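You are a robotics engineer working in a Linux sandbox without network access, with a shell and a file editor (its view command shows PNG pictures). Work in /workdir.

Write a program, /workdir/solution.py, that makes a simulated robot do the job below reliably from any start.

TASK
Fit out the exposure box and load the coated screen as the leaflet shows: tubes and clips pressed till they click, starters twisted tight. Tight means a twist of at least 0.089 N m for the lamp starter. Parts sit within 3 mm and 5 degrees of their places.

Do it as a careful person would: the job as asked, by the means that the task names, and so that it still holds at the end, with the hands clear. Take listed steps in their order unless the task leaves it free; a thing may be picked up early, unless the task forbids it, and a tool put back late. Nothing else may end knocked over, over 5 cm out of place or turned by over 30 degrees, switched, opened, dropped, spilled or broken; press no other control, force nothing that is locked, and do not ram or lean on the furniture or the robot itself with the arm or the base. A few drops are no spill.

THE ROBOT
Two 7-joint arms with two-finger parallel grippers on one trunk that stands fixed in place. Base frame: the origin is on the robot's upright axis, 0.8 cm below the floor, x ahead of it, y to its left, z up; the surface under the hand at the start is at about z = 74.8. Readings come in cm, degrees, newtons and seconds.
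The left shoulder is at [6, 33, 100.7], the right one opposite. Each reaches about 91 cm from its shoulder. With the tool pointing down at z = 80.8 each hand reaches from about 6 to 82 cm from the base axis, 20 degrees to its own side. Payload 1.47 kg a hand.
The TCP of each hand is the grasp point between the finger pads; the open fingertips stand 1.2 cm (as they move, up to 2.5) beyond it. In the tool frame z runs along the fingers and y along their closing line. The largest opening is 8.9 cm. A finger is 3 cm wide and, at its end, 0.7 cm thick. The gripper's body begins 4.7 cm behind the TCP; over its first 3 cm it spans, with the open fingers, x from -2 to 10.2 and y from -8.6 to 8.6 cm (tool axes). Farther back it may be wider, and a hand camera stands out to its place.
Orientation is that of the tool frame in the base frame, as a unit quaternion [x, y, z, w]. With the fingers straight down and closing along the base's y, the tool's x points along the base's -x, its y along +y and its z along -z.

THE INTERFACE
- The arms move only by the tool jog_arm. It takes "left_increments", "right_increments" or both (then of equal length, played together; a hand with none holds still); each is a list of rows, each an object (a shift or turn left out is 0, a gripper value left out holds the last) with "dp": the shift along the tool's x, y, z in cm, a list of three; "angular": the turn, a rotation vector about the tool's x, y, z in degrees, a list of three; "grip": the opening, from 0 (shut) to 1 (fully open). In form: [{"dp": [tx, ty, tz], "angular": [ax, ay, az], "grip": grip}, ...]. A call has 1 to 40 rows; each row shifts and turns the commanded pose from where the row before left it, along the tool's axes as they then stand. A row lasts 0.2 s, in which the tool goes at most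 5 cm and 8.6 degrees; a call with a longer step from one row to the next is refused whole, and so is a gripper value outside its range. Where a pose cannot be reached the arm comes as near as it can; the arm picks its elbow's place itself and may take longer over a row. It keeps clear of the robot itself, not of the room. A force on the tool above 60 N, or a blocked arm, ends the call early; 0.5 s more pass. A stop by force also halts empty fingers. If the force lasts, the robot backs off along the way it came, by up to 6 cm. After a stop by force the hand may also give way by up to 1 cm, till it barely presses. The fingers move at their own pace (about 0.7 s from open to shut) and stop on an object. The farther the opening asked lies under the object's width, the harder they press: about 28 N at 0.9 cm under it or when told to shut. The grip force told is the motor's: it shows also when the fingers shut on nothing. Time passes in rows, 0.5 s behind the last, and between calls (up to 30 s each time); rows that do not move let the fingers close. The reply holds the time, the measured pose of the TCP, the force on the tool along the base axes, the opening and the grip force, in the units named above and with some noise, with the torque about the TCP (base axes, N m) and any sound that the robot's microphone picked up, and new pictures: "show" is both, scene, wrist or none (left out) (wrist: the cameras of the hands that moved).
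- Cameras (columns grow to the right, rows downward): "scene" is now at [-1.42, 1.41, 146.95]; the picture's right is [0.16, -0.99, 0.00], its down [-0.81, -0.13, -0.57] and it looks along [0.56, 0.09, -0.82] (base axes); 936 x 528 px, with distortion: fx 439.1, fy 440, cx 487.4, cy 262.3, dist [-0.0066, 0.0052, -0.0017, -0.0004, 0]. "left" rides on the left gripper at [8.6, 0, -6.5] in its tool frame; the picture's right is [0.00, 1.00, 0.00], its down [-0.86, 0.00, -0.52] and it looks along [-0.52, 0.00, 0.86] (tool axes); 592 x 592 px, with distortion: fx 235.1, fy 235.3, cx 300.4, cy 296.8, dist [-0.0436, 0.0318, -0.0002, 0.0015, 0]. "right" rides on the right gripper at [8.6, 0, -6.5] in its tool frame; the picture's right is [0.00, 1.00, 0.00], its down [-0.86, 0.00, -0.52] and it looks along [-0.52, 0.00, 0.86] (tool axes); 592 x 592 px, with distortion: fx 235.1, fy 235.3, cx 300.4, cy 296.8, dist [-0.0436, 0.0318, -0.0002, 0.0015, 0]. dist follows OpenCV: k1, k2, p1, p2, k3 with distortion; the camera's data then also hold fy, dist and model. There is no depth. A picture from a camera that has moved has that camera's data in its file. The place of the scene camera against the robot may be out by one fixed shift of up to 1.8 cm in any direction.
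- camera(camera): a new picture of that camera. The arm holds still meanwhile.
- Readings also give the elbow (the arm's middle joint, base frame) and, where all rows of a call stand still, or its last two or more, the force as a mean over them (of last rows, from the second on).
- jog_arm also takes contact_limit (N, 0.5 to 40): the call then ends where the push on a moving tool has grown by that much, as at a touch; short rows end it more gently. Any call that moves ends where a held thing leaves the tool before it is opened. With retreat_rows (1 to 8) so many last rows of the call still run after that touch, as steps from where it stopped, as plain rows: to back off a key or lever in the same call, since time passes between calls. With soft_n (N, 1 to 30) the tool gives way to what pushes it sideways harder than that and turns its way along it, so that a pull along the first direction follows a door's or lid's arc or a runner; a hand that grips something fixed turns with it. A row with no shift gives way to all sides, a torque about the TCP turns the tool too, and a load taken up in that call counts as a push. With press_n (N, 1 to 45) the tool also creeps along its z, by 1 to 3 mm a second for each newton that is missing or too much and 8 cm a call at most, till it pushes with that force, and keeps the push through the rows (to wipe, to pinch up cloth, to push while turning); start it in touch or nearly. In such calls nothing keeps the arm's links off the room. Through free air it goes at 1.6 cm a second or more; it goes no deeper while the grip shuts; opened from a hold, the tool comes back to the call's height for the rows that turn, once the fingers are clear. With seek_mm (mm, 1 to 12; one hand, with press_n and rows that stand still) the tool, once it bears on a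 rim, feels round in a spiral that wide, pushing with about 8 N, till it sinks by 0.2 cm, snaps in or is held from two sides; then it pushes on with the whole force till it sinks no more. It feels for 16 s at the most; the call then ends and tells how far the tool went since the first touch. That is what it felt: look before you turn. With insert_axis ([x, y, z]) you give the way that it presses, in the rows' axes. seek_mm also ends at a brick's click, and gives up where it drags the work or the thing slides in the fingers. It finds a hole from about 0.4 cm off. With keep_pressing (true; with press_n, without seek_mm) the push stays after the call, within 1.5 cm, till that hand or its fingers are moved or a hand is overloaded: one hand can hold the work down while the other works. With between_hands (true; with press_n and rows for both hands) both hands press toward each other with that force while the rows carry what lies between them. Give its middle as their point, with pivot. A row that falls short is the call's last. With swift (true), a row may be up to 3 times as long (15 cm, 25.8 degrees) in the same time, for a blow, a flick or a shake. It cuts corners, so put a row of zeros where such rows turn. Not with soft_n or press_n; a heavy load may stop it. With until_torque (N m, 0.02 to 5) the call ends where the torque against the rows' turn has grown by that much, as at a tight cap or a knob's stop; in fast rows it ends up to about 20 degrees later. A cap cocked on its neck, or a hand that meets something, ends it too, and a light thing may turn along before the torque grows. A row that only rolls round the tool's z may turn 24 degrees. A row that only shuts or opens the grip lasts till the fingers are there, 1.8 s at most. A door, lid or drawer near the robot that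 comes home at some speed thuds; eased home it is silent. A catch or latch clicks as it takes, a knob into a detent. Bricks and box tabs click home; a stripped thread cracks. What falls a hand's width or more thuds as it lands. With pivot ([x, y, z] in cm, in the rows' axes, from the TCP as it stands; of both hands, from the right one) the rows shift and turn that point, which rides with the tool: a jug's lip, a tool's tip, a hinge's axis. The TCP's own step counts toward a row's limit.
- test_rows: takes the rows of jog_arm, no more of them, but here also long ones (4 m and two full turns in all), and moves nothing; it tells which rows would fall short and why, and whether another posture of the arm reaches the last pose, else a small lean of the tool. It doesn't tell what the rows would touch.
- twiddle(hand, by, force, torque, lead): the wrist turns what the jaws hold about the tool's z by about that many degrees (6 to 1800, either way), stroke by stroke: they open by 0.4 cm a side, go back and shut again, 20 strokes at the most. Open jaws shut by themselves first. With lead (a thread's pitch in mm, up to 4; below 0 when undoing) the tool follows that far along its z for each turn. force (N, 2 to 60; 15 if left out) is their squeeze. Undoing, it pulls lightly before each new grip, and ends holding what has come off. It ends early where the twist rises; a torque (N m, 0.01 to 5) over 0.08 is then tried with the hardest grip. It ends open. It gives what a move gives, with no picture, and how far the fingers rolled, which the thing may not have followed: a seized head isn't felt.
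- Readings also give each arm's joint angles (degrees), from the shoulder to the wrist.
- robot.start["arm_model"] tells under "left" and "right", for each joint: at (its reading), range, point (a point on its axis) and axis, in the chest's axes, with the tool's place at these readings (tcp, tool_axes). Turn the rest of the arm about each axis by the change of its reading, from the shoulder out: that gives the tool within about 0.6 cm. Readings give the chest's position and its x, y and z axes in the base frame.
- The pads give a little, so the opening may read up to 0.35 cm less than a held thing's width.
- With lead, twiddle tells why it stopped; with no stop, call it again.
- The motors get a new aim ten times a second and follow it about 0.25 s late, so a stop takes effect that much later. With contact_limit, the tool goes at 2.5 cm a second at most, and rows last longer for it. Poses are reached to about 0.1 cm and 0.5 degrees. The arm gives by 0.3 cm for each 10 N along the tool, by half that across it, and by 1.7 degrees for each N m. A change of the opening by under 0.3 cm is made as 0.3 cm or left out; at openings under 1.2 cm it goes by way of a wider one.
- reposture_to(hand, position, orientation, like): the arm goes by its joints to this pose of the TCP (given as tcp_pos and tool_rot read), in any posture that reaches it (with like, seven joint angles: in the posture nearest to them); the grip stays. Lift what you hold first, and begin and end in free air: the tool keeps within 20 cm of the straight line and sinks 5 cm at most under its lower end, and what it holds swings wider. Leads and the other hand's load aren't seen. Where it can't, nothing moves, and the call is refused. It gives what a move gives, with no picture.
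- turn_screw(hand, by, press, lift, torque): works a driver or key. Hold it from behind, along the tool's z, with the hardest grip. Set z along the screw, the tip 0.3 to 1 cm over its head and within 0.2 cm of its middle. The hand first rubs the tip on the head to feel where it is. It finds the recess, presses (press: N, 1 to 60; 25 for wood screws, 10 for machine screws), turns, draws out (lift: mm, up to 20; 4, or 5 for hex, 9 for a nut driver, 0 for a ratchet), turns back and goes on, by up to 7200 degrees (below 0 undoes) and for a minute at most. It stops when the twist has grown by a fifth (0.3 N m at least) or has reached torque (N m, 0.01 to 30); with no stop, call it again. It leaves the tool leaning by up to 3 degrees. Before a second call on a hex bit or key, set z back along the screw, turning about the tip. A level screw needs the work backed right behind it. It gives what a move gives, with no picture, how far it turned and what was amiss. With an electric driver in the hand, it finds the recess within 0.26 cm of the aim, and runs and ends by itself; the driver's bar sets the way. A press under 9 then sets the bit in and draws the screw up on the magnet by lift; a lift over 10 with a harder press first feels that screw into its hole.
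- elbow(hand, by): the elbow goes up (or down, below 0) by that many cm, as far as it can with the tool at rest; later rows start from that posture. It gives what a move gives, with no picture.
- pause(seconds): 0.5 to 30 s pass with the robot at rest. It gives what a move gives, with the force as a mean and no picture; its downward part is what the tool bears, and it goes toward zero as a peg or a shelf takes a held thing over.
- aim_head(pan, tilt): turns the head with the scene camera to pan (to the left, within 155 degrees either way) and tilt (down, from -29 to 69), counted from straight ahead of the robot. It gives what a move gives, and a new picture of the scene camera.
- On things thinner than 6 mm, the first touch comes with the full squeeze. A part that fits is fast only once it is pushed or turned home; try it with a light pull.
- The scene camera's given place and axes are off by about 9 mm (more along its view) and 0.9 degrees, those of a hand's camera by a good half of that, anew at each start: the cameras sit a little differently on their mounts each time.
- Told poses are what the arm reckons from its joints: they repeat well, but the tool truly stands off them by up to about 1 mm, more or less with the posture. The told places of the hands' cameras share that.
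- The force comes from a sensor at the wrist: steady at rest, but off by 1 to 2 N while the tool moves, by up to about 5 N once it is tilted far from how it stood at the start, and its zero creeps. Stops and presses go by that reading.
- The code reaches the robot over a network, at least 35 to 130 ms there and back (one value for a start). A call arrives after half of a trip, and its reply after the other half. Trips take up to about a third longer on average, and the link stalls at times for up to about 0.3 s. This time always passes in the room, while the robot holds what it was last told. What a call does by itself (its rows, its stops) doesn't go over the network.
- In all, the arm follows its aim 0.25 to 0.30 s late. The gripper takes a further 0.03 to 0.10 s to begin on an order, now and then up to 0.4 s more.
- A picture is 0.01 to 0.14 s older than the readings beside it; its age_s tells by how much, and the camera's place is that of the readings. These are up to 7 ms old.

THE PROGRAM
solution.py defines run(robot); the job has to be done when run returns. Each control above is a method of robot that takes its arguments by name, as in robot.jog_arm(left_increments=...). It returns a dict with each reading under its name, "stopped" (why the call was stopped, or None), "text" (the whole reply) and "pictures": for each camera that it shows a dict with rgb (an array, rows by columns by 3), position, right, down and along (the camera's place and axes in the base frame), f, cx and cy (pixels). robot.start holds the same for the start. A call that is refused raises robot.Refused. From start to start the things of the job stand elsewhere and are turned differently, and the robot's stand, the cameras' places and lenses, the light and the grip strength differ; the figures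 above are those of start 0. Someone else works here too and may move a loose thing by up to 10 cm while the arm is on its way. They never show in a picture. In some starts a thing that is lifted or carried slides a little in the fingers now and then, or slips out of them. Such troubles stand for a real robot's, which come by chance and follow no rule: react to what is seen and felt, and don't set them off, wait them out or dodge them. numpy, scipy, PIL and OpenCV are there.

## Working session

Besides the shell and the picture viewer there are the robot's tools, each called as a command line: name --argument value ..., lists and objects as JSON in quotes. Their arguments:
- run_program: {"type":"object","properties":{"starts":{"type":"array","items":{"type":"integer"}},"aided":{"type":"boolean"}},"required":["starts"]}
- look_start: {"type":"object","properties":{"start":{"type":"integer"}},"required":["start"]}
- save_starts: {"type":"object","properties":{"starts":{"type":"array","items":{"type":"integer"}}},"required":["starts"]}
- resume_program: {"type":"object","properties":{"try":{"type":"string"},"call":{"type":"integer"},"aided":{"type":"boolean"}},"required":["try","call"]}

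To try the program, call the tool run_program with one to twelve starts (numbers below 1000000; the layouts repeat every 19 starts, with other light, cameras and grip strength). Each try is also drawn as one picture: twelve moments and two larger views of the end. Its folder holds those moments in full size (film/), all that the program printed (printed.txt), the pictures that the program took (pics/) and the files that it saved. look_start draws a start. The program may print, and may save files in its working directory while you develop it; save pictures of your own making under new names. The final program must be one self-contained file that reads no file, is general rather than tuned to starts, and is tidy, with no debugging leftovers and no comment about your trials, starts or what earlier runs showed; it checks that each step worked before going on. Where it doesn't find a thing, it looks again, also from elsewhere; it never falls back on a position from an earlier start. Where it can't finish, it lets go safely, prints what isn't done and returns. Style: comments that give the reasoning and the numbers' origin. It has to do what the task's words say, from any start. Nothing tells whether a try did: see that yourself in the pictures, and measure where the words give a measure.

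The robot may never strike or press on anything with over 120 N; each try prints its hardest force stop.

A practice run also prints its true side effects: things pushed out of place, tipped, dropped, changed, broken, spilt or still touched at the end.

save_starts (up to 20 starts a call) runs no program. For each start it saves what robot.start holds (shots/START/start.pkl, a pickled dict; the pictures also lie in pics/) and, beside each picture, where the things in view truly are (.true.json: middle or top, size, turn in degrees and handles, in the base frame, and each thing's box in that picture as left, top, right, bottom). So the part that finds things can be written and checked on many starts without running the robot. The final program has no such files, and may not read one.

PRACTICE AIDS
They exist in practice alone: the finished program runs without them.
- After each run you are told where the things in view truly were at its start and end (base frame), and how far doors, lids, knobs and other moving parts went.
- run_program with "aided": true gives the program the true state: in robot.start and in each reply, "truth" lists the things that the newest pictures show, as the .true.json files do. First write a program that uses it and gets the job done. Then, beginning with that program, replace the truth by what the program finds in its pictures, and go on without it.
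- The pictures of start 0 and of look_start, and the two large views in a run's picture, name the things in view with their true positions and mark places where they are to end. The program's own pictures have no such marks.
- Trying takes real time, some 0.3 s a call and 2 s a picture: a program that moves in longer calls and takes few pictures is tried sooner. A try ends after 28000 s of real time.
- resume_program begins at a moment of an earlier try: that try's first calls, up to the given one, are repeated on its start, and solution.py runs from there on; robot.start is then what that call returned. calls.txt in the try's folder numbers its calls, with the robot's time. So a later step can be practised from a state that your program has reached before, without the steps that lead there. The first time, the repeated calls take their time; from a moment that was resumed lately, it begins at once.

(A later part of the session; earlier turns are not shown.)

```bash
cd /workdir; cat dev/p6_job.py
```

```text
# ---------------------------------------------------------------- the job

TIGHT = 0.089  # N m, from the task
TOUCH = 3.0  # N: a clear touch that shifts nothing
BEARABLE = 50  # N cm; a moment of 70 or more prises the fingers open
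SEATED = 0.2  # cm: the task allows 0.3, and the cameras are good to about 0.1


class Job:
    def __init__(self, robot):
        self.robot = robot
        self.arms = [Arm(robot, side) for side in ("left", "right")]
        self.bench = Bench()
        self.planner = Planner(self.bench, self.arms)
        self.focus = None  # where work was last done: the first place to look when something is amiss
        self.attempt = None  # the arm and the tool's pose of that work

    # -- getting about

    def other(self, arm):
        return self.arms[arm is self.arms[0]]

    def rest_pose(self, arm):
        """Out to its own side, where it is clear of the other arm and of the head's view."""
        return arm.polar(32, 45 * arm.sign, BENCH_GUESS + 32)

    def park(self, arm):
        if norm(arm.pose.p - self.rest_pose(arm).p) > 3:
            self.swing_to(arm, self.rest_pose(arm))

    def travel(self, arm, goal, opening=None):
        self.park(self.other(arm))
        self.swing_to(arm, goal, opening)

    def swing_to(self, arm, goal, opening=None):
        pace = 0.5 if arm.part and arm.lever() > 5 else 1.0  # a jolt could prise it from the fingers
        for _ in range(3):
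            arm.go(*self.planner.route(arm, goal), shift=pace * ROW_SHIFT, turning=pace * ROW_TURN, opening=opening)
            arm.raise_elbow()
            miss = arm.pose.step_to(goal)
            if norm(miss[:3]) < 1.5 and norm(miss[3:]) < 4:
                return
            # A joint has met its stop. Sort that out high up.
            high = arm.polar(45, heading(arm.pose.p - arm.shoulder), self.bench.level + 30)
            arm.go(arm.pose.moved(UP * max(high.p[2] - 4 - arm.pose.p[2], 0)))
            arm.reposture(high)
        raise Trouble("the arm does not get where it should")

    # -- looking

    def looks(self, arm, poses):
        views = []
        for pose in poses:
            self.travel(arm, pose, FULL_OPENING)
            views.append(arm.look())
        return views

    def sweep(self, arm):
        """Four pictures from above that cover all that the arm can reach."""
        poses = [arm.polar(radius, outward * arm.sign, self.bench.level + 29, 180, 0, 25)
                 for radius, outward in ((52, -42), (60, -10), (58, 25), (37, 10))]
        return self.looks(arm, [pose for pose in poses if self.bench.room(hand_cloud(8.0), [pose])[0] > 2])

    def look_at_box(self, arm):
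        return self.looks(arm, self.planner.viewpoints(arm, self.bench.box.pose([0, 0, 4]), 34))

    def glances(self):
        """Pictures of the whole bench, one by one as they are needed: from the head, then from the hands."""
        for aside, tilt in ((0, 48), (-20, 42), (20, 54)):
            reply = self.robot.aim_head(pan=self.robot.start["head pan, tilt"][0] + aside, tilt=tilt)
            yield View(reply["pictures"]["scene"])
        for arm in () if self.bench.box else self.arms:
            yield from self.sweep(arm)

    def find_box(self):
        """A first place for the box and for the leaflet behind it, good to some 3 cm."""
        bench, leaflets = self.bench, []
        for view in self.glances():
            bench.box = bench.box or next(iter(bench.find(BOX, [view], 1, [0], (2, 2, 2, 1, 1, 4))), None)
            if bench.box:
                behind = ((bench.box.pose.p[0] + 10, 115), both(45, bench.box.pose.p[1]))
                leaflets = bench.find(LEAFLET, [view], 1, [0], (2, 2, 0.5, FIXED, FIXED, 6), behind)
                if leaflets:
                    break
        if not bench.box:
            raise Trouble("the exposure box is not to be seen")
        drop = (BENCH_GUESS - bench.level) * UP  # the head's camera knows its own height less well than that
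        bench.fixtures += [leaflet.at(leaflet.pose.moved(drop)) for leaflet in leaflets]
        bench.box.pose = flat(bench.box.pose.p + drop, bench.box.pose.yaw)

    def calibrate(self, arm, views, sigma):
        """Find how the hand's camera sits, and with that where the box truly is and which way round."""
        box = self.bench.box
        box.pose, _ = fit(box, views, [], sigma, (32, 20, 14, 10, 6, 4), mount=arm.mount)
        box.pose = max((box.pose, box.pose @ flat(yaw=180)), key=lambda p: fit(box.at(p), views, [], sigma, (3, 2))[1])
        box.pose, share = fit(box, views, [], sigma, (3, 2, 2), mount=arm.mount)
        if share < SURE:
            raise Trouble(f"the {arm.side} camera does not make out the box")

    def survey(self):
        for arm in reversed(self.arms):
            arm.reposture(self.rest_pose(arm))
        self.find_box()
        views, sigma = [], (2, 2, 2, FIXED, FIXED, 3)
        for arm in sorted(self.arms, key=lambda a: norm(a.shoulder - self.bench.box.pose.p)):
            own = self.look_at_box(arm) + self.sweep(arm)
            self.calibrate(arm, [v for v in own if v.sees(self.bench.box.pose.p, [])], sigma)
            views, sigma = views + own, (0.05, 0.05, 0.03, FIXED, FIXED, 0.1)  # the arms agree to a millimetre
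        self.bench.review(views)
        self.bench.note_spots()

    def look_again(self, kind):
        """Bring the picture of the bench up to date: first where work was last done, then everywhere."""
        bench = self.bench
        # A part may lie on a board, on the box's floor, on the pane or the pad, or on the guides of its seat.
        on_guides = (bench.base(kind).pose @ kind.seats[0]).p[2] - kind.rests[0].p[2] + kind.lead / 2
        tops = [on_guides] + [p.pose.p[2] + top for p in bench.fitted.values()
                              for under, top in ((PANE, 0.5), (PAD, 3.0)) if p.kind is under]
        grounds = [0.7 * BOARD, 1.5, 3.0, *np.unique(np.round(vec(*tops) - bench.level))]
        if self.focus is not None:
            arm = min(self.arms, key=lambda a: norm(a.shoulder - self.focus))
            views = self.looks(arm, self.planner.viewpoints(arm, vec(*self.focus[:2], bench.level + 3), 30))
            area = [both(14 + kind.size, middle) for middle in self.focus[:2]]  # someone may move a thing by 10 cm
            bench.review(views, grounds, area=area, tumbled=True)
        if bench.missing(kind):
            views = [view for arm in self.arms for view in self.look_at_box(arm) + self.sweep(arm)]
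            bench.review(views, grounds, least=LIKELY, tumbled=True)  # the closer look before taking it will tell

    def aside(self, arm, pose):
        """A pose 7 cm to one side: a picture from there and one from the pose itself give depth."""
        poses = [pose.moved(7 * k * unit(pose.R[:, 1] * LEVEL)) for k in SIDES]
        score = np.minimum(arm.solve(poses)[1], 20 * (self.bench.room(hand_cloud(6.0), poses) - 1.5))
        return poses[np.argmax(score)] if score.max() > -3 else pose

    # -- taking

    def locate(self, part, views):
        """Fix a loose part from the newest views. Tells whether it lay still, for someone may move it."""
        bench, before = self.bench, part.pose
        if len(outline(part, views[-1], bench.things(part))[0]) <= 12:  # something is in front of it
            return True
        part.pose, share = bench.refit(part, views[-1:], (0.5, 0.5, 0.1, 2, 2, 4), (9, 5, 3, 2))
        still = norm(part.pose.p - before.p) < 0.8
        if len(views) > 1 and share > PRESENT and still:
            share = bench.measure(part, views, (4, 3, 2, 2)) - 0.05
        if share < PRESENT:
            bench.forget(part)
            raise Trouble(f"the {part.kind.name} is not where it was")
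        return still

    def pick(self, part, take, put):
        """Take a part, unless it lies so differently from what was thought that a new plan is needed."""
        arm, hold = take.arm, take.hold
        tool = take.pose @ hold.tool
        part.pose, self.focus, self.attempt = take.pose, take.pose.p, (arm, tool)
        clear = part.pose(part.cloud)[:, 2].max() - self.bench.level + 1.2
        self.travel(arm, self.aside(arm, self.bench.over(tool, max(clear + 2, 9))), take.opening)
        views = [arm.look()]
        self.locate(part, views)
        arm.go(self.bench.over(part.pose @ hold.tool, max(clear + 2, 9)), shift=2.0)
        self.descend(arm, self.bench.over(part.pose @ hold.tool, clear))
        views.append(arm.look())
        still = self.locate(part, views)
        if not still or norm(part.pose.p - take.pose.p) > 1.0 or angle_between(part.pose.axis, take.pose.axis) > 8:
            return False
        tool = part.pose @ hold.tool
        arm.settle(self.bench.over(tool, clear - 0.7))
        self.descend(arm, tool.moved(0.25 * UP))
        arm.tare()
        arm.settle(tool)
        if arm.push[2] > 1.5:  # a fingertip is on a board's edge
            arm.nudge(UP * (arm.push[2] / STIFFNESS[2] + 0.15))
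        self.close_on(arm, part, hold)
        self.bench.loose.remove(part)
        if part.kind is PANE:
            self.tip_up(arm, min(take.tip, put.tip), take.slide)
        arm.go(arm.pose.moved(4 * UP), shift=1.0)
        part.weight = max(-arm.push[2], 0) * (0.6 if part.tip else 1)  # a lid's far edge bears the rest
        if arm.lever() > 5:  # it will sag, and the way must allow for that
            self.measure_grasp(arm)
        return True

    def tip_up(self, arm, steepest, slide):
        """Weigh the pane while its far edge still rests, and tip it up till the fingers can bear its leverage.

        Its middle lies 10.7 cm from the pads, 8 degrees below the level."""
        part, level = arm.part, arm.part.pose
        arm.nudge(0.8 * UP)
        about_edge = 100 * arm.moment + np.cross(arm.pose.p - level(HINGE * LEVEL), arm.push)
        weight = max(about_edge @ level.R[:, 0] / HINGE[1], 1.0)
        part.tip = np.clip(np.degrees(np.arccos(min(BEARABLE / (10.7 * weight), 1))) - 8, 0, steepest)
        if part.tip:
            self.tip(arm, level, part.tip, slide)

    def tip(self, arm, level, degrees, slide=0.0):
        """Turn the held pane like a lid, till it stands at that angle over its level pose."""
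        now = angle_between(arm.part.pose.axis, level.axis)
        angles = np.linspace(now, degrees, 2 + int(abs(now - degrees) / 2))
        arm.go(*(level @ tipped(angle, slide) @ arm.grasp.inv() for angle in angles), shift=1.0)

    def descend(self, arm, pose):
        """Go gently, and back out if anything is in the way."""
        start = arm.pose
        arm.go(pose, shift=0.5, turning=4.0, contact_limit=5)
        if norm(arm.pose.p - pose.p) > 0.5:
            arm.go(start, shift=1.0)
            raise Trouble("something is in the hand's way")

    def close_on(self, arm, part, hold):
        opening = arm.width
        arm.grip(0)
        if abs(arm.width - hold.width) > 0.4:
            arm.grip(opening)
            raise Trouble(f"the fingers did not close on the {part.kind.name}")
        grasp = arm.pose.inv() @ part.pose
        pinched = grasp(hold.tool([0, 0, 1.5]))
        arm.part, arm.hold, arm.grasp = part, hold, grasp.moved([0, -pinched[1], 0])  # the pads centre it

    def measure_grasp(self, arm, suspect=False):
        """See how the part sits in the fingers now. Returns the picture, with the part as cover."""
        view, part = arm.look(), arm.part
        part.pose = fit_in_hand(part, arm.pose, view, self.bench.things(), suspect)
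        arm.grasp = arm.pose.inv() @ part.pose
        view.hand.append(part.at(part.pose))
        return view

    def hand_over(self, giver, hold):
        """Pass a starter between the hands, from a crosswise hold to one from its end or back.

        The two tools meet in a V in front of the chest, each on its own half of the starter."""
        taker, part = self.other(giver), giver.part
        across = giver if giver.hold is CROSSWISE else taker
        meeting = aimed([45, 0, self.bench.level + 21], -90 * across.sign, (0, -48)) @ CROSSWISE.tool.inv()
        self.travel(giver, meeting @ giver.hold.tool)
        self.focus = meeting.p
        self.measure_grasp(giver)
        slid = (giver.hold.tool @ giver.grasp).p
        if norm(slid) > 0.6:
            raise Trouble("the starter has slid in the fingers")
        # Along the starter the taker keeps its distance from the giver's fingers, wherever the starter is.
        tool = giver.pose @ giver.hold.tool.inv() @ Pose([*slid[:2], 0.08]) @ hold.tool
        if hold is CROSSWISE:
            tool = tool.moved(-0.16 * meeting.axis)
        way_in = tool.axis if hold is CROSSWISE else -meeting.axis
        self.swing_to(taker, tool.moved(-9 * way_in), hold.width + 1.4)
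        taker.settle(tool.moved(-3 * way_in))
        self.descend(taker, tool)
        self.close_on(taker, part, hold)
        giver.let_go()
        giver.grip(hold.width + 1.2)
        giver.go(giver.pose.moved(-6 * giver.pose.axis if giver is across else 6 * meeting.axis), shift=1.5)

    # -- placing

    def hover(self, put, goal, lead, again=False):
        """Bring the held part to just over the place where its guides begin; return the tool's last pose.

        goal() gives the part's pose in its place, by what is known at the time."""
        bench, arm, part = self.bench, put.arm, put.arm.part

        def above(height):
            """A heavy pane keeps its far edge down; 2.5 degrees raise its tab by 1 cm."""
            return (goal() @ tipped(2.5 * height) if part.tip else goal().moved(height * UP)) @ arm.grasp.inv()

        self.focus, self.attempt, views = goal().p, (arm, goal() @ arm.hold.tool), []
        if not again:
            pose = goal().moved((lead + 3) * UP) @ tipped(part.tip, put.slide) @ arm.grasp.inv()
            self.travel(arm, bench.over(pose, 9.2, arm.grasp(part.cloud)))
        if part.tip:
            self.tip(arm, goal(), 10, put.slide)
        for height in (lead + 3.0, lead + 0.5):
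            if views or again:
                self.descend(arm, above(height))
            views.append(self.measure_grasp(arm, again))
            if bench.box.hull.distance(bench.box.pose.local(goal().p)) < 3:
                bench.follow_box(views)
        arm.settle(above(0.7 if part.tip else height))
        arm.tare()
        arm.clicked = False
        return above(0)

    def feel_for_hole(self, arm, force):
        """Whether the part sank into a hole nearby, or proved to be in one."""
        reply = arm.jog([STILL] * 3, press_n=force, seek_mm=4, insert_axis=(-UP @ arm.pose.R).tolist())
        arm.jog([STILL] * 2)
        return "sank" in (reply["stopped"] or "")

    def seat_tube(self, arm, tool):
        """Between its two holders there is only 0.15 cm of play; on top of one it stops 1.9 cm high."""
        if arm.press(tool, TOUCH) < 1.0:
            arm.press(tool, 26)
        return arm.clicked

    def seat_clip(self, arm, tool):
        """A clip may need up to 42 N. It gets what it needs in stages, all under the robot's stop at 60."""
        if arm.press(tool, TOUCH) > 0.6 and not arm.clicked:
            self.feel_for_hole(arm, 12)
        if arm.pose.p[2] - tool.p[2] < 0.85:
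            arm.press(tool, 16)
            for force in (26, 35, 44, 52):
                if not arm.clicked and arm.push[2] > 8:
                    arm.shove(force)
        return arm.clicked

    def seat_starter(self, arm, tool):
        """A bayonet: a quarter turn clockwise to a stop, turned on till the twist is well over TIGHT.

        Upside down, a starter turns freely."""
        if arm.press(tool, TOUCH) > 0.2 and not self.feel_for_hole(arm, 8):
            return False
        part, start, turned, twist = arm.part, arm.pose, 0.0, 0.0
        for _ in range(70):
            if turned > 120 or (turned > 80 and twist > 2 * TIGHT):
                break
            # Against the stop each degree adds 0.6 N m, so the steps are small where it may come.
            near_stop = turned > 86 and (turned < 93 or twist > 0.35 * TIGHT)
            spin = vec(0, 0, 0, 0, 0, -0.6 if near_stop else -8 if turned < 76 else -3)
            if start.step_to(arm.pose)[5] < -40 and not self.planner.allows(arm, arm.pose.nudged(spin, part.pose.p)):
                self.wind_back(arm, start)
            before, step = arm.pose, arm.pose.step_to(arm.pose.nudged(spin, part.pose.p))
            arm.nudge(step[:3] + 0.7 * (arm.push - 4 * UP) / STIFFNESS, step[3:])
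            turned -= before.step_to(arm.pose)[5]
            twist = (arm.moment + np.cross(arm.pose.p - part.pose.p, arm.push) / 100)[2]
            self.twists = getattr(self, "twists", []) + ["%.0f:%.2f" % (turned, twist)]  #DEV
        # It would turn as freely on the socket's rim, but there it stands 0.5 cm higher.
        part.upside_down = twist < 0.4 * TIGHT and arm.pose.p[2] - tool.p[2] < 0.3
        return twist > 1.15 * TIGHT

    def wind_back(self, arm, start):
        """Take a new grip on a half-turned starter, with the hand as it was at the start."""
        arm.relax()
        back, part = arm.pose.step_to(start)[5], arm.let_go()
        arm.grip(arm.hold.width + 0.6)
        arm.go(*(arm.pose.nudged(vec(0, 0, 0, 0, 0, back * k / 12), part.pose.p) for k in range(1, 13)))
        part.pose = part.pose.nudged(vec(0, 0, 0, 0, 0, back))
        self.close_on(arm, part, arm.hold)

    def lay_in(self, arm, tool):
        """The pane, screen, pad and weights lie loose between guides, with about 0.15 cm of play.

        What has come down on a low guide slips off it when it is moved round in a small ring. The pad's
        guides are high enough to be felt. A weight is left alone once it is in, or it would drag the pad."""
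        kind, force = arm.part.kind, arm.part.weight + TOUCH / 2
        high = arm.press(tool, force)
        if high > min(kind.lead, 0.8) + 0.3:
            return False
        for k, radius in enumerate([0, 0] if kind is PAD else [0.1, 0.16] + [0.22] * 7 + [0.12] * 3 + [0, 0]):
            miss = flat(tool.p, 52 * k)([radius, 0, 0]) - arm.pose.p
            if kind is WEIGHT and (-miss[2] < max(0.18, high - 0.18) or norm(arm.push[:2]) > 0.6 * force):
                break
            arm.nudge(miss * LEVEL + (arm.push - force * UP) / STIFFNESS)
            self.twists = getattr(self, "twists", []) + ["%.2f:%.1f/%.1f" % (arm.pose.p[2] - tool.p[2], norm(arm.push[:2]), arm.push[2])]  #DEV
        return arm.pose.p[2] - tool.p[2] < 0.45

    def release(self, arm, opening):
        """Open and rise straight up; the part is a loose thing again till it has been checked."""
        arm.relax()
        part = arm.let_go()
        self.bench.loose.append(part)
        arm.grip(opening)
        top = part.pose(part.cloud)[:, 2].max() - self.bench.level
        arm.go(self.bench.over(arm.pose, top + 1.5), shift=1.0)
        return part

    def set_down(self, put):
        arm = put.arm
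        arm.press(self.hover(put, lambda: put.pose, 0.6), arm.part.weight + TOUCH / 2)
        return self.release(arm, put.opening)

    def turn_over(self, arm):
        """Lay an upside-down starter on the board, to be taken by its other end."""
        self.hand_over(arm, CROSSWISE)
        put = self.planner.put_down(self.other(arm))
        if not put:
            raise Trouble("there is no place to lay the starter down")
        part = self.set_down(put)
        part.pose, part.ends_known, part.upside_down = part.pose @ END_FOR_END, True, False

    def place(self, put, seat):
        arm, bench = put.arm, self.bench
        part, kind, base = arm.part, arm.part.kind, bench.base(arm.part.kind)
        within = base.pose.inv() @ put.pose
        fasten = {TUBE: self.seat_tube, STARTER: self.seat_starter, CLIP: self.seat_clip}.get(kind)
        # The camera judges worst along the tool's x, so further tries aim a little off that way.
        for tries, off in enumerate((0, 0, 0.15, -0.15)):
            tool = self.hover(put, lambda: base.pose @ within, kind.lead, again=tries > 0)
            tool = tool.moved(off * unit(tool.R[:, 0] * LEVEL))
            if (fasten(arm, tool) or self.holds_fast(arm, tool)) if fasten else self.lay_in(arm, tool):
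                break
            if not part.tip:
                arm.go(arm.pose.moved((kind.lead + 3) * UP), shift=0.5)
            if part.upside_down:
                return self.turn_over(arm)
        else:
            raise Trouble(f"the {kind.name} does not go home")
        self.release(arm, put.opening)
        part.pose = base.pose @ within
        if not fasten:  # the others have told by a click or by their twist that they are home
            self.check_laid(arm, part, within)
        bench.loose.remove(part)
        bench.fitted[seat] = part

    def holds_fast(self, arm, tool):
        """Whether a part is home after all: it clicks as the push eases, or sits low and stands a light pull."""
        arm.relax()
        for _ in range(5 if arm.pose.p[2] - tool.p[2] < 0.35 else 0):
            if arm.clicked or arm.push[2] < -2.5:
                arm.nudge(arm.push / STIFFNESS)
                return True
            arm.bear(-1.5)
        return arm.clicked

    def check_laid(self, arm, part, within):
        """Measure the part against its seat from two sides. If it is off it stays loose, to be taken again."""
        views = [arm.look()]
        raised = self.bench.over(arm.pose.moved(4 * UP), 13)
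        arm.go(raised, self.aside(arm, raised), shift=2.0)
        views.append(arm.look())
        self.bench.follow_box(views)
        base = self.bench.base(part.kind)
        if base.kind is PAD:  # it lies loose itself
            base.pose = fit(base, views, self.bench.things(), (0.1, 0.1, FIXED, FIXED, FIXED, 0.3))[0]
        if not self.bench.lies_at(part, base.pose @ within, views, SEATED):
            raise Trouble(f"the {part.kind.name} is not in its place")

    # -- the whole

    def empty_hands(self):
        """Put down whatever is held: on a known level spot, or else gently on what lies below."""
        for arm in self.arms:
            with contextlib.suppress(Trouble):
                put = arm.part and self.planner.put_down(arm)
                if put and not arm.part.tip:
                    self.set_down(put)
            if arm.part:
                part, self.focus = arm.part, arm.part.pose.p
                with contextlib.suppress(Trouble):
                    arm.go(arm.pose.moved(UP * (self.bench.level - arm.pose.p[2])), shift=0.3, contact_limit=TOUCH)
                    if part.tip:
                        self.tip(arm, part.pose @ tipped(-angle_between(part.pose.axis, UP)), 1)
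                    self.release(arm, arm.width + 1.0)

    def fit_all(self, kind):
        """One step of the leaflet. After any mishap: hands empty, look again, plan again."""
        bench, mishaps, unsure = self.bench, 0, False
        for _ in range(12 * len(kind.seats)):
            if not bench.empty_seats(kind):
                return
            try:
                if unsure or bench.missing(kind) == len(bench.empty_seats(kind)):
                    self.look_again(kind)
                unsure = False
                move = self.planner.next_move(kind)
                if not self.pick(move.part, move.take, move.put):
                    continue
                if move.put.arm is not move.take.arm:
                    self.hand_over(move.take.arm, move.put.hold)
                if move.seat:
                    self.place(move.put, move.seat)
                else:
                    self.set_down(move.put)
            except (Trouble, self.robot.Refused) as trouble:
                print(f"{kind.name}: {trouble}")
                self.planner.failures += [self.attempt] if self.attempt and mishaps else []
                self.empty_hands()
                if getattr(trouble, "place", None) is not None:
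                    self.focus = trouble.place
                mishaps, unsure = mishaps + 1, True
                if mishaps > 4 + 2 * len(kind.seats):
                    break
        raise Trouble(f"cannot fit every {kind.name}")

    def inspect(self):
        """A last look from three sides at all that is not under the pane."""
        bench = self.bench
        views = self.look_at_box(min(self.arms, key=lambda arm: norm(arm.shoulder - bench.box.pose.p)))
        bench.follow_box(views)
        for seat, part in list(bench.fitted.items()):
            if ORDER.index(part.kind) > ORDER.index(PANE) and not bench.lies_at(part, part.pose, views, 0.3):
                bench.loose.append(bench.fitted.pop(seat))

    def undone(self):
        return [f"{len(seats)} x {kind.name}" for kind in ORDER if (seats := self.bench.empty_seats(kind))]


def run(robot):
    job = Job(robot)
    try:
        job.survey()
        for kind in ORDER:
            job.fit_all(kind)
        job.inspect()
    except (Trouble, robot.Refused) as trouble:
        print(f"Stopped: {trouble}.")
    for arm in job.arms:
        with contextlib.suppress(Trouble, robot.Refused):
            job.park(arm)
    print("Not fitted: " + ", ".join(job.undone()) if job.undone() else "All parts are fitted.")
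```

```bash
cd /workdir; cat dev/p4_arm.py
```

```text
# ---------------------------------------------------------------- the arms

FULL_OPENING = 8.9
STILL = {"dp": [0, 0, 0]}
STIFFNESS = vec(90, 90, 40)  # N per cm: the arm's 67 across and 33 along, and some more to keep it calm
ROW_SHIFT, ROW_TURN = 4.0, 8.0  # a little under a row's limits of 5 cm and 8.6 degrees


class Trouble(Exception):
    """A step did not work out; `place` tells where to look, if not where work was last done."""

    def __init__(self, what, place=None):
        super().__init__(what)
        self.place = place


class Arm:
    """One arm: its kinematics, its latest readings and its moves."""

    def __init__(self, robot, side):
        self.robot, self.side = robot, side
        model, start = robot.start["arm_model"][side], robot.start
        chest = Pose(start["chest position"], np.array(start["chest axes"], float).T)
        self.points, self.axes = chest(model["point"]), unit(model["axis"]) @ chest.R.T
        self.zero, self.limits = vec(*model["at"]), np.array(model["range"], float)
        self.tool = chest @ Pose(model["tcp"], np.array(model["tool_axes"], float).T)
        self.shoulder = self.points[0]
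        self.sign = 1 if side == "left" else -1  # the arms mirror each other
        self.mount = Mount()
        self.part = self.hold = self.grasp = None  # what it holds, how, and that part's pose in the tool frame
        self.unloaded = np.zeros((2, 3))
        self.clicked = False
        self.read(start)

    def read(self, reply):
        side = self.side
        self.pose = Pose(reply[side + "_tcp_pos"], Rotation.from_quat(reply[side + "_tool_rot"]).as_matrix())
        self.wrench = np.array([reply[side + "_force"], reply[side + "_moment"]], float)
        self.push, self.moment = self.wrench - self.unloaded @ self.pose.R.T
        self.width, self.joints = reply[side + "_grip_width"], vec(*reply[side + "_joint angles"])
        self.clicked |= bool(re.search("heard.*(snap|click)", reply["text"]))
        if self.part:
            self.part.pose = self.pose @ self.grasp
        return reply

    # -- kinematics, for many postures at once

    def chain(self, joints):
        """The joints' points and axes and the tool's place and axes."""
        n = len(joints)
        R, shift = np.tile(np.eye(3), (n, 1, 1)), np.zeros((n, 3))
        points, axes = np.empty((n, 7, 3)), np.empty((n, 7, 3))
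        for j, angle in enumerate(np.radians(joints - self.zero).T):
            points[:, j], axes[:, j] = R @ self.points[j] + shift, R @ self.axes[j]
            K = np.cross(np.eye(3), self.axes[j])
            R = R @ (np.eye(3) + np.sin(angle)[:, None, None] * K + (1 - np.cos(angle))[:, None, None] * (K @ K))
            shift = points[:, j] - R @ self.points[j]
        return points, axes, R @ self.tool.p + shift, R @ self.tool.R

    def bearings(self, poses):
        """The camera's yaw counted from the arm's outward direction, 0 to 360 degrees.

        The last joint is at its stop near 0 and 360, so no move may cross there."""
        out, R = np.array([p.p - self.shoulder for p in poses]), np.array([p.R for p in poses])
        yaw = np.arctan2(-R[:, 1, 0] - R[:, 0, 1], R[:, 1, 1] - R[:, 0, 0])
        return np.degrees(yaw - np.arctan2(out[:, 1], out[:, 0])) % 360

    def polar(self, radius, azimuth, z, bearing=180.0, *lean):
        """A tool pose told from the shoulder."""
        p = flat(self.shoulder, azimuth)([radius, 0, 0])
        return aimed([p[0], p[1], z], azimuth + bearing, lean or (0, 0))

    def solve(self, poses):
        """Elbow-up joint angles for each pose, and how many degrees each has to spare."""
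        goal, wanted = np.array([p.p for p in poses]), np.array([p.R for p in poses])
        joints = np.tile(vec(0, 15, 0, 95, 0, 75, 0), (len(poses), 1))
        out, bearing = goal - 20 * wanted[:, :, 2] - self.shoulder, self.bearings(poses)
        joints[:, 0] = -self.sign * np.degrees(np.arctan2(out[:, 1], out[:, 0]))
        joints[:, 6] = self.sign * (bearing - 180)
        free = [0, 1, 3, 4, 5, 6]  # the third joint stays at 0, which keeps the elbow up
        for _ in range(14):
            points, axes, p, R = self.chain(joints)
            spin = 0.5 * np.cross(R, wanted, axis=1).sum(2)
            miss = np.c_[goal - p, 30 * spin]  # a radian counts as 30 cm
            J = np.concatenate([np.cross(axes, p[:, None] - points), 30 * axes], 2)[:, free]
            step = np.degrees(np.linalg.solve(J @ J.transpose(0, 2, 1) + 0.5 * np.eye(6), J @ miss[..., None])[..., 0])
            joints[:, free] += step / np.maximum(np.abs(step).max(1, keepdims=True) / 25, 1)
        spare = np.minimum(joints - self.limits[:, 0], self.limits[:, 1] - joints).min(1) - 12
        # The elbow is straight at 23 degrees and the wrist at 0; both are kept well bent.
        spare = np.min([spare, joints[:, 3] - 42, joints[:, 5] - 18, 158 - np.abs(bearing - 180)], 0)
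        return joints, np.where(np.linalg.norm(miss, axis=1) < 0.2, spare, -90.0)

    # -- moves

    def rows(self, poses, shift=ROW_SHIFT, turning=ROW_TURN):
        """Rows that lead from where the tool is through the poses."""
        rows, last = [], self.pose
        for pose in poses:
            way, spin = pose.p - last.p, turn_of(last.R.T @ pose.R)
            n = int(max(norm(way) / shift, norm(spin) / turning)) + 1
            for k in range(n):
                axes = last.R @ turn(spin * k / n)
                rows.append({"dp": (way @ axes / n).tolist(), "angular": (spin / n).tolist()})
            last = pose
        return rows

    def jog(self, rows, **options):
        for k in range(0, len(rows), 40):
            reply = self.read(self.robot.jog_arm(**{self.side + "_increments": rows[k:k + 40]}, **options))
            if self.part and self.width < self.hold.width - 0.7:
                part = self.let_go()
                raise Trouble(f"the {part.kind.name} slipped out of the fingers", part.pose.p)
            if reply["stopped"]:
                break
        return reply

    def go(self, *poses, shift=ROW_SHIFT, turning=ROW_TURN, opening=None, **options):
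        rows = self.rows(poses, shift, turning)
        if opening is not None:
            rows[len(rows) // 2]["grip"] = min(opening / FULL_OPENING, 1.0)
        return self.jog(rows, **options)

    def grip(self, opening):
        return self.jog([{"grip": float(np.clip(opening / FULL_OPENING, 0, 1))}])

    def lever(self):
        """How far from its middle the part is held."""
        return norm(self.hold.tool([0, 0, 1.5]) - self.part.hull.middle)

    def let_go(self):
        """Forget the held part, and return it."""
        part, self.part = self.part, None
        return part

    def reposture(self, pose):
        """Go there by the joints, ending with the elbow up."""
        self.read(self.robot.reposture_to(hand=self.side, position=pose.p.tolist(),
                                          orientation=Rotation.from_matrix(pose.R).as_quat().tolist(),
                                          like=self.solve([pose])[0][0].tolist()))

    def raise_elbow(self):
        """Left to itself the elbow wanders down to the side over many moves, till the arm locks."""
        now, best = self.chain(np.vstack([self.joints, self.solve([self.pose])[0]]))[0][:, 3, 2]
        if now < best - 1.2:
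            self.read(self.robot.elbow(hand=self.side, by=20))

    def route(self, start, goal, tuck):
        """Poses that swing round the shoulder from start to goal.

        The turning is done no farther out than `tuck`, and never across the wrist's stop. A hand that
        leant out to reach far leans less as it comes in, or its wrist would lock straight."""
        marks = [vec(norm((p.p - self.shoulder)[:2]), heading(p.p - self.shoulder), p.p[2], bearing, *yaw_and_lean(p)[1])
                 for p, bearing in zip((start, goal), self.bearings([start, goal]))]
        marks[1:1] = [mark * min(tuck / mark[0], 1) ** vec(1, 0, 0, 0, 2, 2) for mark in marks]
        poses = [self.polar(*marks[0])]
        for one, other in zip(marks, marks[1:]):
            change = other - one
            way = norm([change[0], max(one[0], other[0]) * np.radians(change[1]), change[2]])
            n = int(np.ceil(1.1 * max(way / ROW_SHIFT, norm([change[1] + change[3], *change[4:]]) / ROW_TURN)))
            poses += [self.polar(*(one + change * (k + 1) / n)) for k in range(n)]
        return poses

    def row(self, step):
        """The row for a small shift and turn in base axes."""
        return {"dp": (step[:3] @ self.pose.R).tolist(), "angular": (step[3:] @ self.pose.R).tolist()}

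    def nudge(self, shift, spin=(0, 0, 0)):
        """One small step, and two still rows for a steady force reading."""
        return self.jog([self.row(np.r_[shift, spin]), STILL, STILL])

    def settle(self, pose):
        """Take out what the joints' play has left of a move to this pose."""
        for _ in range(3):
            miss = self.pose.step_to(pose)
            if norm(miss[:3]) < 0.04 and norm(miss[3:]) < 0.25:
                break
            self.go(pose, shift=0.5, turning=2.0)

    def tare(self):
        """Count forces from now. The sensor's errors turn with the tool, so they are kept in its axes."""
        self.jog([STILL] * 3)
        self.unloaded = self.wrench @ self.pose.R
        self.push, self.moment = np.zeros((2, 3))

    def give(self):
        """The step by which the arm gives for each newton of upward push.

        As measured, it turns about a point by its shoulder, by a radian for 360 N m."""
        lever = 0.9 * (self.pose.p - self.shoulder - 6 * UP)
        spin = np.cross(lever, UP) / 36000
        return np.r_[np.cross(spin, lever), np.degrees(spin)]

    def bear(self, more, sinking=0.0, spin=(0, 0, 0)):
        """One step in touch that adds so many newtons straight down, and gives way to any force from the side."""
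        step = -more * self.give()
        self.nudge(step[:3] + self.push * LEVEL / STIFFNESS - sinking * UP, step[3:] + spin)

    def press(self, goal, force):
        """Sink toward a pose, and up to 1 cm past it, till the push is `force` or something clicks.

        In free air each step is steered back onto the line. Returns how far above the goal it ended."""
        sank = 0.0
        for _ in range(40):
            miss = self.pose.step_to(goal)
            if self.push[2] > force or self.clicked or miss[2] > 1.0:
                break
            if norm(self.push) < 1.2:
                self.nudge([*miss[:2], -0.2], miss[3:])
            else:
                self.bear(min(2.5, force + 1 - self.push[2]), sank, miss[3:] / 2)
                sank = np.clip(self.pose.step_to(goal)[2] - miss[2], 0, 0.1)
        return self.pose.p[2] - goal.p[2]

    def shove(self, force):
        """Push that hard for a moment. Far out the arm gives so much for it that it cannot be kept up past a call."""
        step = (self.push[2] - force) * self.give() / 6
        self.jog([self.row(step)] * 6 + [STILL] * 3 + [self.row(-step)] * 6 + [STILL] * 2)

    def relax(self):
        """Take the push off, or the hand would jump when the fingers open."""
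        for _ in range(5):
            if self.push[2] < 4 and norm(self.push[:2]) < 2:
                break
            self.bear(0.7 * (2 - self.push[2]))

    def look(self):
        """A picture at rest; the still row makes it come with the pose that belongs to it."""
        picture = self.jog([STILL], show="wrist")["pictures"][self.side]
        pads = BLACK if self.width > 8 else HIDES  # wide open they show sharply; beside a part they shade it
        return View(picture, self.mount, [Thing(gripper(self.width, pads), self.pose)])
```

```bash
cd /workdir; cat dev/p5_bench.py
```

```text
# ---------------------------------------------------------------- what stands where

BENCH_GUESS = 74.3  # the bench is at about 74.8, and the robot stands up to 1 cm higher or lower
WORK_AREA = ((15, 110), (-85, 105))  # all that the two arms can reach in front of the robot
SURE = 0.45  # share of its outline that a thing shows in fair light; look-alikes stay under it
LIKELY = 0.35  # enough where the thing is expected, or where a closer look is to follow
PRESENT = 0.25  # the share that it shows even in shade; a bare board gives about 0.1
LOOSE = (0.5, 0.5, 0.4, 15, 15, 15)  # how far a found thing may be off its first guess, cm and degrees
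FIXED = 1e-3


class Bench:
    """What is known to stand where."""

    def __init__(self):
        self.box = None
        self.fixtures = [Thing(TRUNK, Pose())]
        self.loose = []
        self.fitted = {}  # seat: the part in it
        self.spots = collections.defaultdict(list)  # kind: (thing, pose on it) where it can be put down meanwhile
        self.mirages = collections.defaultdict(list)  # kind: places where one was not there on a closer look

    @property
    def level(self):
        return self.box.pose.p[2] if self.box else BENCH_GUESS

    def things(self, but=None):
        return [t for t in (self.box, *self.fixtures, *self.loose, *self.fitted.values()) if t and t is not but]

    def base(self, kind):
        """The thing that parts of this kind sit on."""
        return self.box if kind.base is BOX else self.fitted[kind.base.seats[0]]

    def squatter(self, kind, seat):
        """A loose part that lies at this seat without being properly in it."""
        place = self.base(kind).pose(seat.p)
        return next((part for part in self.loose if part.kind is kind and norm(part.pose.p - place) < 3), None)

    def empty_seats(self, kind):
        return [seat for seat in kind.seats if seat not in self.fitted]

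    def missing(self, kind):
        return len(kind.seats) - sum(t.kind is kind for t in self.things())

    def gap(self, points, but=None):
        """How near the points come to the box, the leaflet or a part."""
        return min((thing.distance(points).min() for thing in self.things(but) if thing.kind), default=3)

    def room(self, cloud, poses, but=None):
        """For each pose, how near the points that ride with it come to anything; one cloud, or one each."""
        clouds = np.broadcast_to(cloud, (len(poses), *np.shape(cloud)[-2:]))
        points = np.vstack([pose(own) for pose, own in zip(poses, clouds)])
        gaps = points[:, 2] - self.level
        low, high = points.min(0) - 3, points.max(0) + 3
        for thing in self.things(but):
            corners = thing.pose(thing.hull.cloud())
            if (corners.max(0) > low).all() and (corners.min(0) < high).all():
                near = points[:, 2] < corners[:, 2].max() + 3
                gaps[near] = np.minimum(gaps[near], thing.distance(points[near]))
        return np.minimum(gaps.reshape(len(poses), -1).min(1), 3)

    def over(self, pose, height, cloud=hand_cloud(4.0)):
        """The pose raised, if need be, till the lowest point that rides with it is that high over the bench."""
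        return pose.moved(UP * max(self.level + height - pose(cloud)[:, 2].min(), 0))

    def find(self, kind, views, count, grounds, sigma=LOOSE, area=WORK_AREA, least=SURE, tumbled=False):
        """Up to `count` things of a kind, besides the known ones, that show that share of their outline.

        What has `tumbled` may lean on something, so the likeliest places are then tried at a slant too."""
        def near(pose):
            return sorted((view for view in views if view.shows(view.project(pose.p), -20)),
                          key=lambda view: norm(view.pose.p - pose.p))

        def merit(result):
            return result[1] - 0.1 * sum(norm(result[0].p - p) < 2 for p in self.mirages[kind])

        known, tried, found = self.things(), [], []
        for ground, rest in itertools.product(grounds, kind.rests):
            for pose in suggest(kind, rest, views, known, self.level + ground, area, count + 5):
                if len(near(pose)) >= min(len(views), 2):
                    tried.append(fit(kind.at(pose), near(pose), known, sigma))
        for _ in range(2 if tumbled else 0):
            tried.sort(key=merit, reverse=True)
            if sum(merit(result) > 0.6 for result in tried) < count:
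                tried[:5] = [self.refit(kind.at(pose), near(pose)[:5], (1, 1, 1, 15, 15, 15), (10, 6, 3, 2),
                                        (12,) if kind.size > 5 else (30, 60, 100)) for pose, _ in tried[:5]]
        for result in sorted(tried, key=merit, reverse=True):
            thing = kind.at(result[0])
            points = thing.pose(thing.cloud)
            if merit(result) > least and min([self.gap(points)] + [t.distance(points).min() for t in found]) > -0.55:
                found.append(thing)
        self.tried = tried  #DEV
        return found[:count]

    def refit(self, part, views, sigma, reaches, tilts=()):
        """Like fit(), but also from poses to which the outline would not lead: slid along itself, or tilted."""
        def attempt(start):
            """A pose that reaches into the bench hides a part of its outline there, and must not gain by that."""
            pose, share = fit(part.at(start), views, self.things(part), sigma, reaches)
            return pose, share / 2 if tilts and pose(part.cloud)[:, 2].min() < self.level - 0.3 else share

        pose, share = attempt(part.pose)
        level = part.levelled(pose, part.kind.rests[:1])
        starts = [level.nudged(np.r_[0, 0, 0, flat(yaw=yaw)([tilt, 0, 0])], pose(part.solids[0].middle))
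                  for tilt in tilts for yaw in range(0, 360, 60)]
        starts += [pose.moved(1.3 * k * way) for way in pose.R.T[part.hull.half > 7]
                   for k in (-4, -3, -2, -1, 1, 2, 3, 4) if share < 0.8]
        for other, better in map(attempt, starts):
            if better > share + 0.03:
                pose, share = other, better
        return pose, share

    def measure(self, part, views, reaches=(6, 3, 2, 2)):
        """Fix a loose part from two or more views; returns the share of its outline that they show.

        It lies level or is propped on a board's edge. Any much smaller tilt is noise."""
        pose, share = self.refit(part, views, LOOSE, reaches, (17,) if part.kind is CLIP else ())
        if angle_between(pose.axis, part.levelled(pose).axis) < 0.75 * np.degrees(BOARD / (2 * part.kind.size)):
            pose = fit(part.at(part.levelled(pose)), views, self.things(part), (*LOOSE[:3], FIXED, FIXED, 5), (2, 2))[0]
        part.pose = pose
        return share

    def forget(self, part):
        self.loose.remove(part)
        self.mirages[part.kind].append(part.pose.p)

    def review(self, views, grounds=(0.7 * BOARD,), **search):
        """Bring the loose parts up to date with the views: forget what has gone and find what is missing."""
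        def plain(part):
            return [view for view in views if view.sees(part.pose(part.hull.middle), self.things(part))]

        self.recover_box([view for view in views if view.sees(self.box.pose.p, [])])
        for part in self.loose[:]:
            if len(plain(part)) > 1 and self.measure(part, plain(part)) < LIKELY:
                self.loose.remove(part)
        for kind in (SCREEN, PANE, PAD, TUBE, CLIP, WEIGHT, STARTER):  # the plainest first: they explain most
            found = self.find(kind, views, self.missing(kind), grounds, **search) if self.missing(kind) else []
            self.loose += found
            for part in found:
                self.measure(part, plain(part), (3, 2))

    def note_spots(self):
        """Places that are known to be level: where something lies level, under the tubes, and on the pane."""
        for part in self.loose:
            if part.kind is TUBE:
                rack = Thing(RACK, flat(part.pose.p, heading(part.pose.axis)))
                self.fixtures.append(rack)
                self.add_spots(rack, flat([0, 0, -1.3]), (STARTER, CLIP, WEIGHT))
            if part.kind is PANE:
                for j, k in itertools.product(SIDES, SIDES):
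                    self.add_spots(part, flat([10 * j, 4.5 * k, 0.5]), (STARTER, CLIP))
                for yaw in (0, 45, -45):
                    self.add_spots(part.at(part.pose), flat(yaw=yaw), (SCREEN, PAD))
            if part.kind is TUBE or part.pose.axis[2] > 0.99 + 0.009 * (not part.kind.period):
                self.spots[part.kind].append((part.at(part.pose), Pose()))

    def add_spots(self, thing, place, kinds):
        """On a slope, what can roll is only laid along the fall."""
        ways = heading(UP @ thing.pose.R) + np.arange(0, 360, 90 if thing.pose.axis[2] > 0.9999 else 180)
        for kind in kinds:
            self.spots[kind] += [(thing, place @ flat(yaw=yaw) @ rest) for rest in kind.rests
                                 for yaw in ((0,) if rest.axis[2] > 0.9 else ways)]

    def lies_at(self, part, goal, views, limit):
        """Measure a part, and tell whether it is within `limit` cm of a pose, and 15 degrees for each cm."""
        pose, share = fit(part.at(goal), views, self.things(part), (0.3, 0.3, 0.2, 2, 2, 2))
        off = goal.step_to(pose)
        there = share > PRESENT and max(norm(off[:2]), abs(off[2]), norm(off[3:]) / 15) < limit
        part.pose = goal.nudged(off * [1, 1, 0, 0, 0, 1]) if there else pose
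        return there

    def move_box(self, pose):
        """The fitted parts go along with the box."""
        step, pivot = self.box.pose.step_to(pose), self.box.pose.p
        for thing in (self.box, *self.fitted.values()):
            thing.pose = thing.pose.nudged(step, pivot)

    def follow_box(self, views):
        """Fix the box anew. Each arm's told poses are off in their own way, and pressing can shift it."""
        pose, share = fit(self.box, views, self.things(), (0.3, 0.3, 0.1, FIXED, FIXED, 0.5),
                          riders=list(self.fitted.values()))
        if share < LIKELY:
            raise Trouble("the box is not where it was")
        self.move_box(pose)

    def recover_box(self, views):
        """If someone has moved the box, find it again; they move things by 10 cm at the most."""
        box, sigma = self.box, (1, 1, FIXED, FIXED, FIXED, 3)
        riders = list(self.fitted.values())
        if len(views) < 2:
            return None
        pose, share = fit(box, views, self.things(), sigma, riders=riders)
        if share > SURE:
            return self.move_box(pose)
        before = box.pose
        for guess in suggest(BOX, Pose(), views, [], self.level, [both(32, middle) for middle in before.p[:2]], 4):
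            self.move_box(flat(guess.p, before.yaw + wrap(guess.yaw - before.yaw, 180)))
            pose, share = fit(box, views, self.things(), sigma, (14, 9, 6, 3, 2, 2), riders=riders)
            if share > SURE:
                return self.move_box(pose)
        return self.move_box(before)


# ---------------------------------------------------------------- planning

# pose: the part's, as it is held. tip, slide: how far and in which way the arm can tip the pane up there.
Option = collections.namedtuple("Option", "cost arm hold pose opening tip slide", defaults=(0, 0))
Move = collections.namedtuple("Move", "cost part take put seat")  # no seat: it is only put down on the way
NO_WAY = 1e3
IMPOSSIBLE = Move(NO_WAY, None, None, None, None)
DETOUR = 4.0  # the cost of putting a part down and taking it anew; 12 degrees of lean cost 1


def cost_of(choice):
    return choice.cost


def cheapest(pairs):
    """Of pairs of a key and an Option, a dict of the cheapest Option for each key."""
    return dict(sorted(pairs, key=lambda pair: -pair[1].cost))


class Planner:
    """Chooses arms, holds and ways that are within reach and clear of everything."""

    def __init__(self, bench, arms):
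        self.bench, self.arms = bench, arms
        self.failures = []  # (arm, tool pose) of each try that went wrong, so that the next is made otherwise

    def options(self, part, poses, holds, taking, turns=(Pose(),)):
        """The cheapest Option for each arm and hold, of those that serve the part at one of the poses.

        `turns` are the poses, in its own frame, that the part is to be turned through there."""
        pairs = [(hold, pose) for hold in holds for pose in poses if (pose @ hold.tool).axis[2] < -0.5]
        if not pairs:
            return {}
        tools = [pose @ turned @ hold.tool for hold, pose in pairs for turned in turns]

        def least(values):
            return np.reshape(values, (len(pairs), -1)).min(1)

        # The fingers come in with 0.8 cm to spare on each side, or with 0.3 where it is cramped.
        gaps, widths = (1.6, 0.6), np.repeat([hold.width for hold, _ in pairs], len(turns))
        room = np.array([least(self.bench.room([hand_cloud(w + gap) for w in widths], tools, part)) for gap in gaps])
        cramp = np.where(room > 0.08, 4 * np.maximum(0.7 - room, 0), NO_WAY) + [[0.0], [1.0]]
        effort = cramp.min(0) + [hold.cost + angle_between((pose @ hold.tool).axis, -UP) / 12 for hold, pose in pairs]
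        if taking:
            effort += NO_WAY * (least(self.bench.room([jaw_cloud(w) for w in widths], tools, part)) < 0.08)
            sights = unit([tool(CAMERA) + 2 * UP - poses[0].p for tool in tools])
            effort += 2.5 * (least(cast(self.bench.things(part), poses[0].p + 0.3 * UP, sights)[0]) < 15)
        usable = []
        for arm in self.arms:
            spare = least(np.minimum(arm.solve(tools)[1], arm.solve([t.moved(9 * UP) for t in tools])[1] + 4))
            wound = -least(-np.abs(arm.bearings(tools) - 180))
            cost = effort + wound / 300 + np.where(spare > 0, np.maximum(15 - spare, 0) / 6, NO_WAY)
            for failed in (tool for who, tool in self.failures if who is arm):
                cost += DETOUR * (least([norm(t.p - failed.p) / 4 + norm(t.R - failed.R) for t in tools]) < 1)
            for k in np.flatnonzero(cost < NO_WAY):
                hold, pose = pairs[k]
                usable.append(((arm, hold), Option(cost[k], arm, hold, pose, hold.width + gaps[cramp[:, k].argmin()])))
        return cheapest(usable)

    def lifting_options(self, kind, *where):
        """The pane's weight is only known once it is held, so holds that can tip it up far are preferred."""
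        if kind is not PANE:
            return self.options(*where)
        return cheapest((key, option._replace(cost=option.cost + (58 - tip) / 4 + slide, tip=tip, slide=slide))
                        for tip, slide in ((0, 0), *itertools.product((58, 46, 34), (0, 0.2, 0.42)))
                        for key, option in self.options(*where, [tipped(tip * k / 4, slide) for k in range(5)]).items())

    def twisting_options(self, *where):
        """A starter needs a good quarter turn, if need be in two strokes."""
        return cheapest((key, option._replace(cost=option.cost + price)) for n, price in ((5, 0), (3, DETOUR))
                        for key, option in self.options(*where, [flat(yaw=-26 * k) for k in range(n)]).items())

    def takes(self, part, pose, either_end):
        kind = part.kind
        if kind is STARTER and abs(pose.axis[2]) < 0.7:  # its holds are made for a level frame
            poses = [p for p in kind.twins(pose, either_end) if abs(p.R[2, 1]) < 0.1]
            return self.options(part, poses, [CROSSWISE, *FETCHING], True)
        return self.lifting_options(kind, part, kind.twins(pose, kind is TUBE), kind.holds, True)

    def puts(self, kind, seat):
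        goals = kind.twins(self.bench.base(kind).pose @ seat, kind is TUBE)
        where = self.bench.squatter(kind, seat), goals, kind.holds, False
        return self.twisting_options(*where) if kind is STARTER else self.lifting_options(kind, *where)

    def stopovers(self, part):
        """For each free spot, the Options for setting the part down there, or for taking it from there."""
        result = []
        for thing, place in self.bench.spots[part.kind]:
            rest = thing.pose @ place
            points = rest(part.cloud)
            if self.bench.gap(points[points[:, 2] > points[:, 2].min() + 0.45], part) > 0.05:
                result.append(self.takes(part, rest, False))
        return result

    def put_down(self, arm):
        """The best Option for being rid of what an arm holds; an upside-down starter must then offer its other end."""
        def cost(put):
            takes = self.takes(part, put.pose @ END_FOR_END, False) if sockets else {}
            return put.cost + min((self.leg(None, None, takes, puts).cost for puts in sockets), default=0)

        part, key = arm.part, (arm, arm.hold)
        sockets = [self.puts(STARTER, seat) for seat in self.bench.empty_seats(STARTER) if part.upside_down]
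        return min((there[key] for there in self.stopovers(part) if key in there), key=cost, default=None)

    @staticmethod
    def leg(part, seat, takes, puts, onward=0.0):
        """The cheapest Move without a stop: one hand and one hold, or a starter passed to the other hand."""
        pairs = [(take, puts[key]) for key, take in takes.items() if key in puts]
        pairs += [(take, put) for take in takes.values() if take.hold is CROSSWISE
                  for put in puts.values() if put.arm is not take.arm and put.hold in STARTER.holds]
        return min((Move(take.cost + put.cost + onward, part, take, put, seat) for take, put in pairs),
                   key=cost_of, default=IMPOSSIBLE)

    def onward_costs(self, stopovers, puts):
        """For each stopover, the cost of going on from there to the seat, with one more stop at the most."""
        direct = [DETOUR + self.leg(None, None, there, puts).cost for there in stopovers]
        best = np.argsort(direct)[:6]
        return [min(cost, *(DETOUR + self.leg(None, None, there, stopovers[k], direct[k]).cost for k in best))
                for there, cost in zip(stopovers, direct)]

    def best_move(self, part, seat, takes, puts, stopovers, onward):
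        """The first leg of the cheapest way that gets a part to a seat."""
        if self.bench.squatter(part.kind, seat) not in (None, part):
            return IMPOSSIBLE
        askew = part.kind is CLIP and part.pose.axis[2] < 0.995  # its hole is tight, so better stand it level first
        return min([self.leg(part, seat, takes, puts, 2 * DETOUR * askew),
                    *(self.leg(part, None, takes, there, cost) for there, cost in zip(stopovers, onward))], key=cost_of)

    def next_move(self, kind):
        """Pair the loose parts with the empty seats as cheaply as can be, and begin with the easiest."""
        parts = [part for part in self.bench.loose if part.kind is kind]
        seats = self.bench.empty_seats(kind)
        if not parts:
            raise Trouble(f"no {kind.name} is to be seen")
        takes = {part: self.takes(part, part.pose, not part.ends_known) for part in parts}
        puts = {seat: self.puts(kind, seat) for seat in seats}
        for roundabout in (False, True):
            stopovers = self.stopovers(parts[0].at(Pose())) if roundabout else []
            onward = {seat: self.onward_costs(stopovers, puts[seat]) for seat in seats}
            table = {(part, seat): self.best_move(part, seat, takes[part], puts[seat], stopovers, onward[seat])
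                     for part in parts for seat in seats}
            moves = min(([table[pair] for pair in zip(parts, order)]
                         for order in itertools.permutations(seats, len(parts))),
                        key=lambda pairing: sum(move.cost for move in pairing))
            if max(move.cost for move in moves) < 2 * DETOUR:
                break
        move = min(moves, key=cost_of)
        if move.cost >= NO_WAY:  # perhaps they do not lie as was thought, so they are to be sought afresh
            for part in parts:
                self.bench.forget(part)
            raise Trouble(f"no hand can take the {kind.name} to its place", parts[0].pose.p)
        return move

    def allows(self, arm, pose):
        return arm.solve([pose])[1][0] > -9 and self.bench.room(hand_cloud(arm.hold.width), [pose])[0] > 0.08

    def route(self, arm, goal):
        """The lowest way to a pose that keeps the hand and its load clear of everything."""
        cloud = hand_cloud(np.ceil(min(arm.width, 8.0)))
        if arm.part:
            cloud = np.vstack([cloud, arm.grasp(arm.part.cloud)])
        # 8.5 cm is over any loose part, also one that was moved unseen.
        for height, tuck in itertools.product((8.5, 10, 11.5, 14, 16, 18, 23, 29), (99, 72, 64, 55, 46)):
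            poses = arm.route(*(self.bench.over(pose, height, cloud) for pose in (arm.pose, goal)), tuck)
            spare = arm.solve([arm.pose, *poses])[1]
            if self.bench.room(cloud, poses).min() > 1.2 and spare.min() >= min(spare[0] - 2, -9):
                return poses + [goal]
        raise Trouble("there is no free way for the arm")

    def viewpoints(self, arm, target, distance, number=3):
        """Poses from which the hand's camera sees a point, from as different sides as the arm allows."""
        poses, flaws = [], []
        for yaw, lean, more in itertools.product(range(0, 360, 12), (0, 20, -15, -30), (0, 8)):
            tool = aimed((0, 0, 0), yaw, (0, lean))
            # A ray 24 degrees off the tool's axis passes the fingers well.
            poses.append(tool.moved(target - tool(CAMERA + (distance + more) * turn([0, -24, 0])[:, 2])))
            flaws.append(abs(lean) / 3 + more)
        usable = (arm.solve(poses)[1] > 5) & (self.bench.room(hand_cloud(8.0), poses) > 2.9)
        usable &= [norm((pose.p - arm.shoulder)[:2]) > 26 for pose in poses]
        poses, flaws = [pose for pose, ok in zip(poses, usable) if ok], np.array(flaws)[usable]
        if not poses:
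            return []
        eyes = np.array([pose(CAMERA) for pose in poses])
        chosen = [int(np.argmin(arm.bearings(poses) / 8 + flaws))]
        while len(chosen) < number:
            apart = np.min([np.linalg.norm(eyes - eyes[k], axis=1) for k in chosen], 0)
            chosen.append(int(np.argmax(apart - flaws)))
        return sorted((poses[k] for k in chosen), key=lambda pose: arm.bearings([pose])[0])
```

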